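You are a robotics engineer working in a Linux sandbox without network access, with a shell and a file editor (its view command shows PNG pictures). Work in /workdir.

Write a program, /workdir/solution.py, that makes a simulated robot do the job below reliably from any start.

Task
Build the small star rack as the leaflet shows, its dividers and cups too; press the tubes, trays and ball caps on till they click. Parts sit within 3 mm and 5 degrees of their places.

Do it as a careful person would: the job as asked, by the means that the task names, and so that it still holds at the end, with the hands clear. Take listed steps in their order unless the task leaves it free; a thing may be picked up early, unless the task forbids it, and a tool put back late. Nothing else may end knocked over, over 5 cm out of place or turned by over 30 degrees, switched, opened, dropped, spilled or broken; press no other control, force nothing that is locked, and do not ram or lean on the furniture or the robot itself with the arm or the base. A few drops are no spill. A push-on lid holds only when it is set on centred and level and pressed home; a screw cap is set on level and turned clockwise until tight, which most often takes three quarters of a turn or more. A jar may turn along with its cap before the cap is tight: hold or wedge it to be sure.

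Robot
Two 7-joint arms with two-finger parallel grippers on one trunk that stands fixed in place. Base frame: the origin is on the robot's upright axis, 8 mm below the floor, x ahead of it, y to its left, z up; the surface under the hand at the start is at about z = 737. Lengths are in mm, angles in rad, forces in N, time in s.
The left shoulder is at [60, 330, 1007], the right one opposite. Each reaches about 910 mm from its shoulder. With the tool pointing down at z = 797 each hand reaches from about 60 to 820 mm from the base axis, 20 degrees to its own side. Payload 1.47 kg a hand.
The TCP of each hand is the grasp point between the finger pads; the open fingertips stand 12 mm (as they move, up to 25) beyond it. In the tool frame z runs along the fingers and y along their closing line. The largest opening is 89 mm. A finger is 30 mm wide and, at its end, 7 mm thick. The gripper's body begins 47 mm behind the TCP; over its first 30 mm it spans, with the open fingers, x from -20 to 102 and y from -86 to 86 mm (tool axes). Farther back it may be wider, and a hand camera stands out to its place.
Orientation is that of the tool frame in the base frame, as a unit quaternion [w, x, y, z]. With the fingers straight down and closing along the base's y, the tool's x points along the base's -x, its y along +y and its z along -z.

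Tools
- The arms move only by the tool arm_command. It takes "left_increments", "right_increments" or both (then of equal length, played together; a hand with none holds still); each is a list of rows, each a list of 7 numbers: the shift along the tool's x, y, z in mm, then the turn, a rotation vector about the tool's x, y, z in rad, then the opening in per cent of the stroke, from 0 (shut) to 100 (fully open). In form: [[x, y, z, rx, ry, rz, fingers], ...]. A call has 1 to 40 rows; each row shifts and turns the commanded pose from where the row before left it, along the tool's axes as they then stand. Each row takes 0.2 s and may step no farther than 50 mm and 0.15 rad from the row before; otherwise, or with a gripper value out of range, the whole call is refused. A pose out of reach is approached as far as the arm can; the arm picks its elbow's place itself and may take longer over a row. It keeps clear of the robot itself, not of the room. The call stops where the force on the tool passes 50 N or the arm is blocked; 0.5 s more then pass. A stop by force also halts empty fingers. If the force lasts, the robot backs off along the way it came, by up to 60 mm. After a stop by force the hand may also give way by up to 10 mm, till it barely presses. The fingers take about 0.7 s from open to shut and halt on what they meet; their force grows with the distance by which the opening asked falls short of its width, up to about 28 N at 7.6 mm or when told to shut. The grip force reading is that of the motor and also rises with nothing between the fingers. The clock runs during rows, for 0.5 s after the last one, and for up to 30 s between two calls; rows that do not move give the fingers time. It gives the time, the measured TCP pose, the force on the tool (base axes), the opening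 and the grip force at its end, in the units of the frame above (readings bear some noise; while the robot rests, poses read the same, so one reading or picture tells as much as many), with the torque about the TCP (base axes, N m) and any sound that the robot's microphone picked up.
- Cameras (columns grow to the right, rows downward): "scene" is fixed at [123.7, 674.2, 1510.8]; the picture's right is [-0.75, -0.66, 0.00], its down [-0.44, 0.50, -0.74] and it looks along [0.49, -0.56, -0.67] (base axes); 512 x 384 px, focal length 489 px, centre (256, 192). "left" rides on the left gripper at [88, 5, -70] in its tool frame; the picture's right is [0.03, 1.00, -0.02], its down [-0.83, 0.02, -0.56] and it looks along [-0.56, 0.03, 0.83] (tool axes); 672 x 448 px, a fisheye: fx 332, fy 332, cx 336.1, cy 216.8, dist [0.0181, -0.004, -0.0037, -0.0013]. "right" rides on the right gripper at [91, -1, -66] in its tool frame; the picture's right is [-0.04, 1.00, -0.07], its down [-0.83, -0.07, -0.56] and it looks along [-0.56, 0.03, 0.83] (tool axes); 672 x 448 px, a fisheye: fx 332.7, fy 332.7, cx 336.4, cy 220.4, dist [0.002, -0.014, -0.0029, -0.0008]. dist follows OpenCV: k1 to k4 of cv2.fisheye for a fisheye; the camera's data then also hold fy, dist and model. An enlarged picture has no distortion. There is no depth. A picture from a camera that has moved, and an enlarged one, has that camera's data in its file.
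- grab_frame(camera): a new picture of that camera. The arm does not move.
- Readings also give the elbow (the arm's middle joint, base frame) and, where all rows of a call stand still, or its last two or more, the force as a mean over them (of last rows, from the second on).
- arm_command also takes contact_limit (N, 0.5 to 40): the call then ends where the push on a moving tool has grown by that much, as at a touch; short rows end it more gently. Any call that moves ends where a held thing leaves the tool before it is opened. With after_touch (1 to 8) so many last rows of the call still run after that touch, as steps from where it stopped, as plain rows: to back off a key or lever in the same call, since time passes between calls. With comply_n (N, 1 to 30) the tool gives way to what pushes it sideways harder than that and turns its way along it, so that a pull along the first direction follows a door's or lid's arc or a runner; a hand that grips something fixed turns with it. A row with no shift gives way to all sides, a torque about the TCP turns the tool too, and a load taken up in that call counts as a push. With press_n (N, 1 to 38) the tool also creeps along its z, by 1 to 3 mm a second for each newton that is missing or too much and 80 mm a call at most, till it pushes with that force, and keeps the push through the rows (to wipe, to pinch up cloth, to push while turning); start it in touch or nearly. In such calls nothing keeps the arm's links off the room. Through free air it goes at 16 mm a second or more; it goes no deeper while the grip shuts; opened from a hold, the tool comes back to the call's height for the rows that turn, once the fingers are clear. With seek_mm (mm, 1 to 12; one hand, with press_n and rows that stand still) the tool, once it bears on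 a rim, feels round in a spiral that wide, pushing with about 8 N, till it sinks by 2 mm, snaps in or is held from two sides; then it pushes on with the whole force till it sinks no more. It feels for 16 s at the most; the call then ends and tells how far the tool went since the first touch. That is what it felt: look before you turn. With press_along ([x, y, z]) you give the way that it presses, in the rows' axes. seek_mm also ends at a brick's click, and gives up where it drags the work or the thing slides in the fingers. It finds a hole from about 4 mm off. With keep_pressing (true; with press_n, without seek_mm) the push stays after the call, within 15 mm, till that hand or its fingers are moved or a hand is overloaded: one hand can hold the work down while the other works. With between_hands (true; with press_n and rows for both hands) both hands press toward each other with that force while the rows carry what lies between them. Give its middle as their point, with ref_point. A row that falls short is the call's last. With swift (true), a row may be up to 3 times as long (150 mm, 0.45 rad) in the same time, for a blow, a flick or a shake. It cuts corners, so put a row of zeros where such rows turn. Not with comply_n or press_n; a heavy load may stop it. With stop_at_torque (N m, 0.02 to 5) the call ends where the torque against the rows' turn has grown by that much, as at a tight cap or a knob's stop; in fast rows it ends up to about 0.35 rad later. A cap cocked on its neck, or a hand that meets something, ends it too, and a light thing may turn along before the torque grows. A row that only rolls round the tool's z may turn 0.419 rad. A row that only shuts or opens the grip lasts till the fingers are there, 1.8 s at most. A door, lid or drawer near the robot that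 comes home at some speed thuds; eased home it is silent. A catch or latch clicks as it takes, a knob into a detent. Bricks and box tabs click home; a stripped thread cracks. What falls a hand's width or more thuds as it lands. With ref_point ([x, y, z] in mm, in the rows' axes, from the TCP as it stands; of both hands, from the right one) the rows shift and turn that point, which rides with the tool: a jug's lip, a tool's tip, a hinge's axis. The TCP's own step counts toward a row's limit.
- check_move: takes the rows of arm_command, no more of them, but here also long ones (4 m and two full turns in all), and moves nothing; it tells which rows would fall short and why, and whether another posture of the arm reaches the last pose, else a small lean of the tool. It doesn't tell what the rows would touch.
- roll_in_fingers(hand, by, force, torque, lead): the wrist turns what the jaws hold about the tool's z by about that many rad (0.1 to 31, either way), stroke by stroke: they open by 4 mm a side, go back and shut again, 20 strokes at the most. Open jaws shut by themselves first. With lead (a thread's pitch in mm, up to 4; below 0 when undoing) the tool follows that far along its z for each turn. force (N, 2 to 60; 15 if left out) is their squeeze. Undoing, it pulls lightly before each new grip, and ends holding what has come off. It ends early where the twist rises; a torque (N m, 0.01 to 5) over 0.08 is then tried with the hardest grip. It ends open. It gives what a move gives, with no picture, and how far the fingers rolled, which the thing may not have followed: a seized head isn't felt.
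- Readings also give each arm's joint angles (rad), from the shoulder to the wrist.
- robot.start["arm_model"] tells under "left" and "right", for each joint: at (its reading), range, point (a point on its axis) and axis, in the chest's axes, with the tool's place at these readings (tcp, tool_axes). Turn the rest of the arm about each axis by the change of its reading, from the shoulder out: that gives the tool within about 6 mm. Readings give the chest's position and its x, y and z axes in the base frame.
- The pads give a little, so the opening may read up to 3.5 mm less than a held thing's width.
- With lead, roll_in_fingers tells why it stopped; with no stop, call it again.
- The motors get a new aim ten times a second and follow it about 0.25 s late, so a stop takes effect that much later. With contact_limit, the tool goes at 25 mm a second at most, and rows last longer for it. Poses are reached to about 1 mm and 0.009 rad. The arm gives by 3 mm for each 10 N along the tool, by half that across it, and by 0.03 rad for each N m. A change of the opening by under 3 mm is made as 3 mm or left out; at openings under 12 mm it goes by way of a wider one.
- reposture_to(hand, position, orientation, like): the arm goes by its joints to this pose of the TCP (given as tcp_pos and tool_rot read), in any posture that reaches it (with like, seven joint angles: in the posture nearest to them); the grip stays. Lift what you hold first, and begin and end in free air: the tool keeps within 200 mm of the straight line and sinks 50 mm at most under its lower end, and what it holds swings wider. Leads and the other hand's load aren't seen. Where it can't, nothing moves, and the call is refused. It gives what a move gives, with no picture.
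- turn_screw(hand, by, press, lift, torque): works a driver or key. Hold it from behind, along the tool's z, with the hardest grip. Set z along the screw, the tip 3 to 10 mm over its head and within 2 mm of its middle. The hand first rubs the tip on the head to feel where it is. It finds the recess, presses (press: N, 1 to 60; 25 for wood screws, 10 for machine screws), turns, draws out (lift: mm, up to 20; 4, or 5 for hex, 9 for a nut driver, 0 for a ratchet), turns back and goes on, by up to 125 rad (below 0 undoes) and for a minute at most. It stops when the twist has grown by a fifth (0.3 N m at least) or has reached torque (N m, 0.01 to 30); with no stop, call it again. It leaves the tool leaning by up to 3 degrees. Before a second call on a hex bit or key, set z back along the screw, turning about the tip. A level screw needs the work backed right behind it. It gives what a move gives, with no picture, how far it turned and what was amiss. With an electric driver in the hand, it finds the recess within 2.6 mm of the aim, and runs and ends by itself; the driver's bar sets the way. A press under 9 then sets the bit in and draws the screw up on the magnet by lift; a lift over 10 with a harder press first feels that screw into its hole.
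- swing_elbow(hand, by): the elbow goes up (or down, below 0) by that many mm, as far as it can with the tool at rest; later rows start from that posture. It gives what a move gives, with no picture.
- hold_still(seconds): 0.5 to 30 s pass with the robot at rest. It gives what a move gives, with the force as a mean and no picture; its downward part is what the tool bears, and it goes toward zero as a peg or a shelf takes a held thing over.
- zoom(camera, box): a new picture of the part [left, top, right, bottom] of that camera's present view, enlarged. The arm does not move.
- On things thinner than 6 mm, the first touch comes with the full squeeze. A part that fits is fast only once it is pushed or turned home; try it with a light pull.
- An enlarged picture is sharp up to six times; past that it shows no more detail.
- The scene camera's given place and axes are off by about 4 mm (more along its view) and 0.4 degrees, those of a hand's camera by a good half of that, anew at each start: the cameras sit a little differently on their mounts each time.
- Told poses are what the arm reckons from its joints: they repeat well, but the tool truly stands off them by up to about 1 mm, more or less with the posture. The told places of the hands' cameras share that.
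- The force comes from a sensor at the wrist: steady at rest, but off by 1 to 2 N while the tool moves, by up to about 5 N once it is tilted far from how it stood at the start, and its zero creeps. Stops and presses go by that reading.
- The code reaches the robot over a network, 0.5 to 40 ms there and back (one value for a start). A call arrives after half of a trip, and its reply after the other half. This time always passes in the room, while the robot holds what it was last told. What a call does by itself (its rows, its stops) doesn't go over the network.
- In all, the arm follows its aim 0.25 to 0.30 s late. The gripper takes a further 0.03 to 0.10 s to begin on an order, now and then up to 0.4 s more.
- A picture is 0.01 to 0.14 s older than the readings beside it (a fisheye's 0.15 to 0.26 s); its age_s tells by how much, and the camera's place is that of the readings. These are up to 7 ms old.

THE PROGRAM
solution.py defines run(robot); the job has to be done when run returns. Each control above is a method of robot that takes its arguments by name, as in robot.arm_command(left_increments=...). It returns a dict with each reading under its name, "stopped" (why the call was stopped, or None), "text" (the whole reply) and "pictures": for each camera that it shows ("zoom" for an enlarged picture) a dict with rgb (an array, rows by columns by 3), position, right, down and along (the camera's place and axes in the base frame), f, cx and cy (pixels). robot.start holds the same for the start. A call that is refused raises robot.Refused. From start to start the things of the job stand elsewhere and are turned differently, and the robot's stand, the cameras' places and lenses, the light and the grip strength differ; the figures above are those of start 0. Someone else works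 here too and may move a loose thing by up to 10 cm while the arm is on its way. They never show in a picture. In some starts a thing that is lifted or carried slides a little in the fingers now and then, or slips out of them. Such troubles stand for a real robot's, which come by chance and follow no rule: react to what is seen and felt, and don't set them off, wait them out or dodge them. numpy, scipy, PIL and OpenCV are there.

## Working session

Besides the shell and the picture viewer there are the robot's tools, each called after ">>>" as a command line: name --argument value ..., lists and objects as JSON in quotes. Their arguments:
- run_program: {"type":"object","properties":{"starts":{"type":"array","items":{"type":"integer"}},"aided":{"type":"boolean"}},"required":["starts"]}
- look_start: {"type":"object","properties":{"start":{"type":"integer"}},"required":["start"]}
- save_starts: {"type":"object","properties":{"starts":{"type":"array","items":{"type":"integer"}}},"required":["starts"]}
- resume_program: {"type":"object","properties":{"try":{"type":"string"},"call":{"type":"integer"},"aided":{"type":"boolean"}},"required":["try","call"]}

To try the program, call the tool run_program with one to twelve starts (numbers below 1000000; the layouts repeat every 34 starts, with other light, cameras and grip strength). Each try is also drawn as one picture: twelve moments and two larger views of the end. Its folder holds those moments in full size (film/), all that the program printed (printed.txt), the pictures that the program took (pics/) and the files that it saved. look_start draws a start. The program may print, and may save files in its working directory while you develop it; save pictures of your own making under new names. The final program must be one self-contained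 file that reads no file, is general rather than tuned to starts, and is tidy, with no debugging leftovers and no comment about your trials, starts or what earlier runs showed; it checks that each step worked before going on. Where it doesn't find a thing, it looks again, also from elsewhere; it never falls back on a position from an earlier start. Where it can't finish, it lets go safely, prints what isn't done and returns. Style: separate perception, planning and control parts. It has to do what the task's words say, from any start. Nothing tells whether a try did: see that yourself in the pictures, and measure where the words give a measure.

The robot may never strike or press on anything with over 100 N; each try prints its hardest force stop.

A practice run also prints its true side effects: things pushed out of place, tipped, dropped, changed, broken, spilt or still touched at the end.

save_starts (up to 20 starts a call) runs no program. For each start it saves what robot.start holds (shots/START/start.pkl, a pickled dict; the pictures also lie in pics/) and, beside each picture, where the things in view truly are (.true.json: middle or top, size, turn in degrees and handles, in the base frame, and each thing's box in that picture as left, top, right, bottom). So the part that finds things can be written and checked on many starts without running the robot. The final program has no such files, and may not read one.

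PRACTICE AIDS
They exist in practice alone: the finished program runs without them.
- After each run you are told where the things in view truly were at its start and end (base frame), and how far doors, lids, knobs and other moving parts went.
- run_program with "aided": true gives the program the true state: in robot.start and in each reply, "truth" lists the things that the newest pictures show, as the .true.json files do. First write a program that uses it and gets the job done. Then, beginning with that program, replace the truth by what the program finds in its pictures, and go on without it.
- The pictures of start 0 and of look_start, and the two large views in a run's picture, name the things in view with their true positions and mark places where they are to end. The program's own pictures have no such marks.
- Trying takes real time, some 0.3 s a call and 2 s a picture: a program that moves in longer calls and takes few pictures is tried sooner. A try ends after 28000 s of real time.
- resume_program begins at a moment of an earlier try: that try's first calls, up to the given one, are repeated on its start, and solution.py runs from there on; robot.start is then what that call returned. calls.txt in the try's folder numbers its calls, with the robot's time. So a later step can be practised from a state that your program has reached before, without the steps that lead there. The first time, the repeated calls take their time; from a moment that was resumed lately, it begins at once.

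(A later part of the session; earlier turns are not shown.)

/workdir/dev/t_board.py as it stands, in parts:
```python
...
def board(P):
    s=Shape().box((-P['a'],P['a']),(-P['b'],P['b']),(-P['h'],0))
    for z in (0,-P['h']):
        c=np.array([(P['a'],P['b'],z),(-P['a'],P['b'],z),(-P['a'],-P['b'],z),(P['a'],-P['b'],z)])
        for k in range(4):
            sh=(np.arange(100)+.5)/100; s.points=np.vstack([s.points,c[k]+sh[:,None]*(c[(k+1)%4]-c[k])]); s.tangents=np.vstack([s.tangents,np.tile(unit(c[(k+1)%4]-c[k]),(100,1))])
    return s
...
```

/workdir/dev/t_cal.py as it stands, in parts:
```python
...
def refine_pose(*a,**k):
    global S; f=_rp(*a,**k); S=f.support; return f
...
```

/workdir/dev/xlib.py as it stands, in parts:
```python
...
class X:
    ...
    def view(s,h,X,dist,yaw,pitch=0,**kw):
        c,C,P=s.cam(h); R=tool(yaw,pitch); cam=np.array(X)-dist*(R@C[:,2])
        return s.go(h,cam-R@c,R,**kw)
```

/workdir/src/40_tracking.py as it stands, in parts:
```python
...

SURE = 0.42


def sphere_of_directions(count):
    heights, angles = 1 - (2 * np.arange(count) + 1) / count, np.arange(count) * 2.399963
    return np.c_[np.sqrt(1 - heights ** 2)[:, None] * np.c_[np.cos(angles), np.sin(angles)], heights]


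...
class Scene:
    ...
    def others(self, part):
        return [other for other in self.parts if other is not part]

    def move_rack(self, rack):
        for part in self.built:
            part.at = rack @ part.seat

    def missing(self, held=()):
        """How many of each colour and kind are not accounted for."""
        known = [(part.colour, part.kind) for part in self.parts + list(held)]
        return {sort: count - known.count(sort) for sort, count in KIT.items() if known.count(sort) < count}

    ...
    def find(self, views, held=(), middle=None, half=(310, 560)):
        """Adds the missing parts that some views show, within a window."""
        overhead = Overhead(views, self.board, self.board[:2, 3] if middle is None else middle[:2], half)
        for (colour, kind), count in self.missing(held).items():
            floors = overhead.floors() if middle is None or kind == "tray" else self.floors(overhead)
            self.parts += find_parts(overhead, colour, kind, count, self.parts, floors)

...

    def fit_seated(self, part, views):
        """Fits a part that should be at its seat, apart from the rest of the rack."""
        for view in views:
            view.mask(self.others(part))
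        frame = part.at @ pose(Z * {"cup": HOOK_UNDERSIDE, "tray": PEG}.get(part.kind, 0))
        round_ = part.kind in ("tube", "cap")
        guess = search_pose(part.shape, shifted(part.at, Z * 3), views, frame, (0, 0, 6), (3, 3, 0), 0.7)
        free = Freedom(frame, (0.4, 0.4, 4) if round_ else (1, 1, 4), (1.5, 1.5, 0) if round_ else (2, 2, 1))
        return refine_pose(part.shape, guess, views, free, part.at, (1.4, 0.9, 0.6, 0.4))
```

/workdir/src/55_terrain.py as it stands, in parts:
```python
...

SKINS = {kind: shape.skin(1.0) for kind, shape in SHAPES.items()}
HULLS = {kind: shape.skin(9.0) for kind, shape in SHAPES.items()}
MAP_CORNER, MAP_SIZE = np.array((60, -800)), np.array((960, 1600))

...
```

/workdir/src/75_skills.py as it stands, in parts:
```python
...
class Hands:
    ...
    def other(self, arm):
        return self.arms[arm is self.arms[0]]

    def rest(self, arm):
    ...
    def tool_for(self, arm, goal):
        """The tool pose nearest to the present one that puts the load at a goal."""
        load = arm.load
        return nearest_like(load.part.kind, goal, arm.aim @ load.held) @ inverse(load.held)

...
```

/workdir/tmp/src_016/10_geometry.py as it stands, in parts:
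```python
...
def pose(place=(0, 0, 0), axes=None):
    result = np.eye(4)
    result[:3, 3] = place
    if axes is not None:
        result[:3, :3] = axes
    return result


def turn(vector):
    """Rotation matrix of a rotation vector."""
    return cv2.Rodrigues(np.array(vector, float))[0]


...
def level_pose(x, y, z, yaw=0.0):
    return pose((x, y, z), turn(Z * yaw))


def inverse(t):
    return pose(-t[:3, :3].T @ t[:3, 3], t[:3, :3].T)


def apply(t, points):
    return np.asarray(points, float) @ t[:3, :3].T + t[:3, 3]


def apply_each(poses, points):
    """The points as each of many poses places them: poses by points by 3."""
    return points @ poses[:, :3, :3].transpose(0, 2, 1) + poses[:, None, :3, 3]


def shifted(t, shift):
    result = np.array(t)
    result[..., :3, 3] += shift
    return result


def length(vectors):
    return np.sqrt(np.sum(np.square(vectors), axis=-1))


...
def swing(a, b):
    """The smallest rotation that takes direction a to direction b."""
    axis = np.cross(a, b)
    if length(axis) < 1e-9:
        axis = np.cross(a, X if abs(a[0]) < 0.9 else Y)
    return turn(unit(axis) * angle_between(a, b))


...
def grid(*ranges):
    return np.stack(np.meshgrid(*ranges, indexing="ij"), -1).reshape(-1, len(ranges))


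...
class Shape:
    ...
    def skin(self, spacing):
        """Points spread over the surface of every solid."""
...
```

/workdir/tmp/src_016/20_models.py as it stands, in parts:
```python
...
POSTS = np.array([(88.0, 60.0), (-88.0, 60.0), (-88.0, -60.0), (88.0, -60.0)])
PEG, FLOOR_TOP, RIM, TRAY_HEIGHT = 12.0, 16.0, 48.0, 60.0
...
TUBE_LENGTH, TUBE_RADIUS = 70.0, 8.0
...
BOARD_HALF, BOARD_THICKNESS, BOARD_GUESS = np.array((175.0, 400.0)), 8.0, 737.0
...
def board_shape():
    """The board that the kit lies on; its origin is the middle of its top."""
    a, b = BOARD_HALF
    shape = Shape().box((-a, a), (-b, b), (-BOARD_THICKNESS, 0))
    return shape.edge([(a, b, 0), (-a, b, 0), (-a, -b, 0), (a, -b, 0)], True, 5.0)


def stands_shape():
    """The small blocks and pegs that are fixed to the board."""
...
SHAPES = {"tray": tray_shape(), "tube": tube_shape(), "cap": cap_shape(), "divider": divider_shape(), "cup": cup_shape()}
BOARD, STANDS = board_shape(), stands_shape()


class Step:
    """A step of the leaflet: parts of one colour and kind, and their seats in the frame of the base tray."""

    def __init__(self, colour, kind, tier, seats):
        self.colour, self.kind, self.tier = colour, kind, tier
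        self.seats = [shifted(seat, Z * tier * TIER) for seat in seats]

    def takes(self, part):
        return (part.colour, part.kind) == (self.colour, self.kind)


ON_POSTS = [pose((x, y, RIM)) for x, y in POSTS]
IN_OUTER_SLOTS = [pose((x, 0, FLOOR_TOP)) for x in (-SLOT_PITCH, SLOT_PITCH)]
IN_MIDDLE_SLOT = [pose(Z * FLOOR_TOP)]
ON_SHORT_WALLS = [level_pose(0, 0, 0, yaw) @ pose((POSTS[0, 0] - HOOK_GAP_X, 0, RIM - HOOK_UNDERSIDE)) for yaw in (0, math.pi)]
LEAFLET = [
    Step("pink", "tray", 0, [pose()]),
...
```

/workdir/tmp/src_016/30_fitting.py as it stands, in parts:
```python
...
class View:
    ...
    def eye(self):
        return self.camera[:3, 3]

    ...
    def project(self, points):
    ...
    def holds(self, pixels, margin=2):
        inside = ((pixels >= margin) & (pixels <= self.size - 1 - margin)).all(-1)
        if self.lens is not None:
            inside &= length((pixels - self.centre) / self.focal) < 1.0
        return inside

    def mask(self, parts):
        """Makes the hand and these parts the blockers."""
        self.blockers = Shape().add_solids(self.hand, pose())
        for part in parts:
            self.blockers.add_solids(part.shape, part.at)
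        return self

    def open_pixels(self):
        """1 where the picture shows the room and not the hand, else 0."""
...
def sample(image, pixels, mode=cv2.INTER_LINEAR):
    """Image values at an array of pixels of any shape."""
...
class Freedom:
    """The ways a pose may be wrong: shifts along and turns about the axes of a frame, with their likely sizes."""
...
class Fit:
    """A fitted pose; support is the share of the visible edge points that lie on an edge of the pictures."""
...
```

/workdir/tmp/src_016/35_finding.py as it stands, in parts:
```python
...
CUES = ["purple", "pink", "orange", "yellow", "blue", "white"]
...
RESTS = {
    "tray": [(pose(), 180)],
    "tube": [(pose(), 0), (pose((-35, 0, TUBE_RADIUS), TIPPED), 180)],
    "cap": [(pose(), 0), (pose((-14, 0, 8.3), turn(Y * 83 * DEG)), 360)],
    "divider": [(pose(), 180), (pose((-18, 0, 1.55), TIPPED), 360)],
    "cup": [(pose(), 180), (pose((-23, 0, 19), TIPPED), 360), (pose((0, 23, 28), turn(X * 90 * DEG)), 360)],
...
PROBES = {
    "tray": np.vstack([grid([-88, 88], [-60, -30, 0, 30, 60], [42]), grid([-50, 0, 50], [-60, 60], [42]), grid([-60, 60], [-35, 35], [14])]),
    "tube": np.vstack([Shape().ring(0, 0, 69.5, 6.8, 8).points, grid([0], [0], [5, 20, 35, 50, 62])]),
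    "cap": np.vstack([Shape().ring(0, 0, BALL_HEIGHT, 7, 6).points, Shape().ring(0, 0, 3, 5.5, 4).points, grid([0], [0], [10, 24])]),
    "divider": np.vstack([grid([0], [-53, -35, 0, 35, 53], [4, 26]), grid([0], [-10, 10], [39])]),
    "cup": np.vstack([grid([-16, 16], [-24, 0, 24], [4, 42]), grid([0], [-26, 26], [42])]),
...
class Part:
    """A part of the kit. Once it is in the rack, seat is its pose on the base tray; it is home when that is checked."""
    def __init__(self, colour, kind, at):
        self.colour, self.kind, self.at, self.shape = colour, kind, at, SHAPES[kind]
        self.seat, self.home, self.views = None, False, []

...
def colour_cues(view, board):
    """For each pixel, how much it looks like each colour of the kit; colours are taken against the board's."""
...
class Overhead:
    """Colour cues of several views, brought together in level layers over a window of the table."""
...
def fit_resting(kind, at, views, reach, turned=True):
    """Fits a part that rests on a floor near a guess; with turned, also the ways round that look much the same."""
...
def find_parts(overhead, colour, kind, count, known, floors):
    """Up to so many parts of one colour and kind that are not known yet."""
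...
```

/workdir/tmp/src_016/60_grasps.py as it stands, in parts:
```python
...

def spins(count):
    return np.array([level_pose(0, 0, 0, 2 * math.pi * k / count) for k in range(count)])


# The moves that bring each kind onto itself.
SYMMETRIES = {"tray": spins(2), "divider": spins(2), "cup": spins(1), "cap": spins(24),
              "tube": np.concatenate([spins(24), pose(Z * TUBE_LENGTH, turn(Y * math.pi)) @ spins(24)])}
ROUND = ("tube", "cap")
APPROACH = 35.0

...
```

```bash
cd /workdir && cat > src/38_tumbled.py <<'E'
# ======================================================================================
# PERCEPTION: parts that have fallen, and may lie or lean in any way
# ======================================================================================

FAR = 1e4
LEAST_AREA = {"cap": 150, "tube": 250, "divider": 250, "cup": 700, "tray": 4000}


def depth_map(view, parts):
    """For each pixel, how far away the nearest of some parts is."""
    depth = np.full(view.size[::-1], FAR, np.float32)
    for part in parts:
        points = apply(part.at, SKINS[part.kind])
        pixels = view.project(points)
        inside = view.holds(pixels)
        columns, rows = np.rint(pixels[inside]).astype(int).T
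        np.minimum.at(depth, (rows, columns), length(points[inside] - view.eye).astype(np.float32))
    return cv2.erode(depth, np.ones((3, 3)))


class Silhouette:
    """For each pixel of a view a vote: 1 for a colour that no known part accounts for, -1 for another colour."""

    def __init__(self, view, board, colour, known):
        self.view, self.board, self.depth = view.mask(known), board, depth_map(view, known)
        alike = cv2.erode(depth_map(view, [part for part in known if part.colour == colour]), np.ones((5, 5))) < FAR
        cues = colour_cues(view, board)
        votes = 0 if cues is None else np.minimum(3 * cues[..., CUES.index(colour)] - 1, 1)
        self.votes = (votes * view.open_pixels() * ~alike).astype(np.float32)

    def votes_on(self, points):
        pixels = self.view.project(points)
        in_front = length(points - self.view.eye) < sample(self.depth, pixels, cv2.INTER_NEAREST) + 4
        return sample(self.votes, pixels) * in_front * self.view.holds(pixels)

    def patches(self, least):
        """Where the colour covers at least so many square mm of the table or the trays; the largest patch comes first."""
        labels, count = ndimage.label(cv2.morphologyEx(self.votes, cv2.MORPH_OPEN, np.ones((3, 3))) > 0.2)
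        found = []
        for (rows, columns) in ndimage.value_indices(labels, ignore_value=0).values():
            rays = self.view.rays(np.c_[columns, rows])
            reach = np.minimum(self.depth[rows, columns], (self.view.eye[2] - self.board[2, 3]) / np.maximum(-rays[:, 2], 1e-3))
            spot = np.median(self.view.eye + (reach[:, None] - 10) * rays, 0)
            area = np.sum((reach / self.view.focal[0]) ** 2)
            if area > least and on_bare_table(apply(inverse(self.board), spot)):
                found.append((area, spot))
        return [spot for _, spot in sorted(found, key=lambda pair: -pair[0])]


def on_bare_table(local):
    """Whether a point, in the board's frame, is over the table and away from the leaflet and the things at its ends."""
    beyond = 25 if local[1] > 50 else 220
    return -BOARD_HALF[0] - 55 < local[0] < BOARD_HALF[0] + beyond and abs(local[1]) < BOARD_HALF[1] + 160


def sphere_of_directions(count):
    heights, angles = 1 - (2 * np.arange(count) + 1) / count, np.arange(count) * 2.399963
    return np.c_[np.sqrt(1 - heights ** 2)[:, None] * np.c_[np.cos(angles), np.sin(angles)], heights]


def agreement(silhouettes, points):
    """How much the views speak for a part at each point; one view that sees nothing there outweighs the rest."""
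    votes = np.array([silhouette.votes_on(points) for silhouette in silhouettes])
    local = apply(inverse(silhouettes[0].board), points)
    sunk = local[..., 2] < -2 - BOARD_THICKNESS * (np.abs(local[..., :2]) > BOARD_HALF).any(-1)
    return np.where(sunk, -1, np.maximum(votes, 0).mean(0) + 0.6 * np.minimum(votes.min(0), 0))


def climb(score, poses, radius):
    """Improves each of many poses by random steps that grow smaller; gives the poses, the best first."""
    random, rows = np.random.default_rng(0), np.arange(len(poses))
    for size in np.geomspace(3 + radius / 10, 0.7, 16):
        moves = np.tile(np.eye(4), (len(poses), 14, 1, 1))
        moves[:, 1:8, :3, 3] = random.normal(0, size, (len(poses), 7, 3))
        moves[:, 6:, :3, :3] = Rotation.from_rotvec(random.normal(0, size / radius, (8 * len(poses), 3))).as_matrix().reshape(-1, 8, 3, 3)
        tries = poses[:, None] @ moves
        poses = tries[rows, score(tries.reshape(-1, 4, 4)).reshape(len(poses), -1).argmax(1)]
    return poses[np.argsort(-score(poses))]


def fit_tumbled(kind, silhouettes, spot):
    """Fits a part in any attitude near a spot: first into its silhouettes, then to the edges of the same views."""
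    views, shape, hull = [silhouette.view for silhouette in silhouettes], SHAPES[kind], HULLS[kind]
    points = np.random.default_rng(0).permutation(SKINS[kind])[:140]
    middle, radius = points.mean(0), length(hull - hull.mean(0)).max()
    cells = spot + grid(*[np.linspace(-1, 1, 41) * (radius + 35)] * 3).reshape(41, 41, 41, 3)
    filled = ndimage.gaussian_filter(np.maximum(agreement(silhouettes, cells), 0), 1)
    if filled.max() < 0.15:
        return Fit(pose(spot))
    labels = ndimage.label(filled > 0.6 * filled.max())[0]
    centre = cells[labels == labels.flat[filled.argmax()]].mean(0)

    def score(poses):
        return agreement(silhouettes, apply_each(poses, points - middle)).mean(1)

    poses = np.array([pose(centre, swing(Z, up)) for up in sphere_of_directions(150)])
    poses = (poses[:, None] @ spins(1 if kind in ROUND else 16)).reshape(-1, 4, 4)
    guesses = []
    for at in climb(score, poses[np.argsort(-score(poses))[:40 if kind in ROUND else 120]], radius) @ pose(-middle):
        if len(guesses) < 14 and all(offset_between(kind, at, other) > 0.25 * radius for other in guesses):
            guesses.append(at)
    fits = [refine_pose(shape, at, views, Freedom(at @ pose(middle), (3, 3, 3), (8, 8, 8 * (kind not in ROUND))), None, (3, 2, 1.4, 0.9), 250)
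            for at in guesses]
    merits = [fit.support for fit in fits] + 0.5 * score(np.array([fit.at for fit in fits]) @ pose(middle))
    return fits[merits.argmax()]


E
cat > tmp/e.py <<'E'
import sys; sys.path.insert(0,'dev'); from ed import *
# move shared model data to the models section
sub(55,'''SKINS = {kind: shape.skin(1.0) for kind, shape in SHAPES.items()}
HULLS = {kind: shape.skin(9.0) for kind, shape in SHAPES.items()}
''','')
put(60,'spins',''); put(60,'nearest_like','')
sub(60,'''# The moves that bring each kind onto itself.
SYMMETRIES = {"tray": spins(2), "divider": spins(2), "cup": spins(1), "cap": spins(24),
              "tube": np.concatenate([spins(24), pose(Z * TUBE_LENGTH, turn(Y * math.pi)) @ spins(24)])}
ROUND = ("tube", "cap")
''','')
sub(10,'def inverse(t):','''def spins(count):
    """So many even turns about z."""
    return np.array([level_pose(0, 0, 0, 2 * math.pi * k / count) for k in range(count)])


def inverse(t):''')
sub(20,'''BOARD, STANDS = board_shape(), stands_shape()
''','''BOARD, STANDS = board_shape(), stands_shape()
SKINS = {kind: shape.skin(1.0) for kind, shape in SHAPES.items()}
HULLS = {kind: shape.skin(9.0) for kind, shape in SHAPES.items()}
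ROUND = ("tube", "cap")
# The moves that bring each kind onto itself.
SYMMETRIES = {"tray": spins(2), "divider": spins(2), "cup": spins(1), "cap": spins(24),
              "tube": np.concatenate([spins(24), pose(Z * TUBE_LENGTH, turn(Y * math.pi)) @ spins(24)])}


def nearest_like(kind, goal, at):
    """Of the poses in which a part looks as it does at a goal, the one nearest to a given pose."""
    goal = max(goal @ SYMMETRIES[kind], key=lambda other: np.sum(other[:3, :3] * at[:3, :3]))
    return pose(goal[:3, 3], swing(at[:3, 2], goal[:3, 2]) @ at[:3, :3]) if kind in ROUND else goal


def offset_between(kind, a, b):
    """How far the most displaced point of a part is apart in two poses."""
    return length(apply(nearest_like(kind, a, b), HULLS[kind]) - apply(b, HULLS[kind])).max()
''')
put(40,'sphere_of_directions',''); put(40,'fit_cap','')
sub(40,"SURE = 0.42\n","# The support of a fit that tells that a part is there, and of one that leaves no doubt about how it lies.\nSURE, CLEAR = 0.42, 0.68\n")
sub(35,"self.seat, self.home, self.views = None, False, []","self.seat, self.home, self.examined, self.studied = None, False, False, False")
put(35,'floors','')
put(40,'floors','''
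    def floors(self, cells, in_trays=True):
        """Where a part may rest, as heights, each with the cells that it covers: board, table and the trays' insides."""
        local = (cells - self.board[:2, 3]) @ self.board[:2, :2]
        outside = (np.abs(local) - BOARD_HALF).max(-1)
        top = self.board[2, 3]
        floors = [(top, outside < 4), (top - BOARD_THICKNESS, (outside > 0) & (local[..., 0] > -BOARD_HALF[0] - 55))]
        for tray in self.parts:
            if in_trays and tray.kind == "tray":
                local = (cells - tray.at[:2, 3]) @ tray.at[:2, :2]
                floors.append((tray.at[2, 3] + FLOOR_TOP, (np.abs(local) < POSTS[0] - 5).all(-1)))
        return floors
''')
sub(40,'''floors = overhead.floors() if middle is None or kind == "tray" else self.floors(overhead)''','''floors = self.floors(overhead.cells, middle is not None and kind != "tray")''')
put(40,'refit','''
    def come_to_rest(self, kind, at):
        """The pose in which a part rests on a floor, if a fitted pose is that near to one; else the fitted pose."""
        middle = apply(at, PROBES[kind].mean(0))
        ups = [(at @ move)[:3, :3] @ rest[2, :3] for rest, _ in RESTS[kind] for move in SYMMETRIES[kind]]
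        up = max(ups, key=lambda up: up[2])
        level = pose(middle, swing(up, Z)) @ shifted(at, -middle)
        lowest = apply(level, SKINS[kind])[:, 2].min()
        gap = min((height - lowest for height, covers in self.floors(middle[:2]) if covers), key=abs, default=np.inf)
        return shifted(level, Z * gap) if offset_between(kind, shifted(level, Z * gap), at) < 4 else at

    def sightings(self, view, held):
        """The colours of missing parts that a view shows, each with its spot."""
        return [(colour, spot) for colour, kind in self.missing(held)
                for spot in Silhouette(view, self.board, colour, self.parts).patches(LEAST_AREA[kind])[:2]]

    def find_tumbled(self, views, held, colour, spot):
        """Adds the missing part of a colour that views from several sides show at a spot, and gives it, or None."""
        silhouettes = [Silhouette(view, self.board, colour, self.parts) for view in views]
        fits = {kind: fit_tumbled(kind, silhouettes, spot) for other, kind in self.missing(held) if other == colour}
        kind = max(fits, key=lambda kind: fits[kind].support)
        if fits[kind].support < SURE or fits[kind].count < 60:
            return None
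        part = Part(colour, kind, self.come_to_rest(kind, fits[kind].at))
        part.studied = True
        self.parts.append(part)
        return part

    def refit(self, part, view):
        """Fits a loose part again in a close view, and tells whether it is there as it was thought to be."""
        fit = fit_resting(part.kind, part.at, [view.mask(self.others(part))], 6, not part.studied)
        if part.studied and fit.support < CLEAR:
            fit = refine_pose(part.shape, fit.at, [view], Freedom(pose(part.middle), (2, 2, 1), (3, 3, 3)))
        if fit.support < (SURE if part.studied else CLEAR) or fit.count < 30:
            return False
        part.at, part.examined = fit.at, True
        return True
''')
sub(40,'''    def fit_seated(self''','''    def find_rack(self, view):
        """Finds the rack by its top tray where it has been moved farther, and tells whether it has."""
        tray = self.top_tray
        overhead = Overhead([view], self.board, tray.middle[:2], (260, 260))
        found = find_parts(overhead, tray.colour, "tray", 1, self.loose, [(tray.at[2, 3], True)])
        if found:
            self.move_rack(nearest_like("tray", found[0].at, tray.at) @ inverse(tray.seat))
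        return bool(found)

    def fit_seated(self''')
E
python tmp/e.py; grep -n "views\b" src/75* src/80* | head -40
```

```text
src/75_skills.py:77:        views = [self.view_of(np.array((x, y, BOARD_GUESS)), 360, spin=math.pi).look() for x, y in rows]
src/75_skills.py:78:        board = find_board(views)
src/75_skills.py:82:        self.scene.find(views)
src/75_skills.py:84:        self.search(lambda: not self.scene.missing(), views, 6)
src/75_skills.py:86:    def search(self, found, views=(), most=12):
src/75_skills.py:88:        views = list(views)
src/75_skills.py:92:            spot = self.scene.least_seen(views, self.hint)
src/75_skills.py:98:            views.append(self.view_of(spot, 330 if count % 3 < 2 else 250, way).look())
src/75_skills.py:99:            self.scene.find(views[-8:], self.loads, spot, (230, 280))
src/75_skills.py:113:    def side_views(self, arm, target, radius):
src/75_skills.py:125:        views = [arm.look()] + ([arm.look(part.middle - 8 * Z, CLOSE_UP[part.kind] + 6)] if part.kind in ROUND else [])
src/75_skills.py:127:            self.see_rack(arm, views)
src/75_skills.py:129:                views += self.side_views(arm, part.middle - 15 * Z, 100)
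src/75_skills.py:130:        fit = fit_held(load, [view.mask(self.scene.parts) for view in views])
src/75_skills.py:133:        if part.kind != "divider" or len(views) > 1:
src/75_skills.py:134:            load.held = inverse(views[0].tool) @ fit.at
src/75_skills.py:155:        self.hint, part.views = part.middle, []
src/75_skills.py:203:    def see_rack(self, arm, views, without=None):
src/75_skills.py:204:        if not self.scene.fit_rack(views, [arm.load.part] if arm.load else [], without):
src/75_skills.py:232:        views = [arm.look()]
src/75_skills.py:233:        self.see_rack(arm, views, None if part.kind == "tray" else part)
src/75_skills.py:235:            views += self.side_views(arm, part.middle, 100)
src/75_skills.py:236:        fit = self.scene.fit_seated(part, views)
src/80_job.py:40:            if part.kind == "cap" and not part.views:
```

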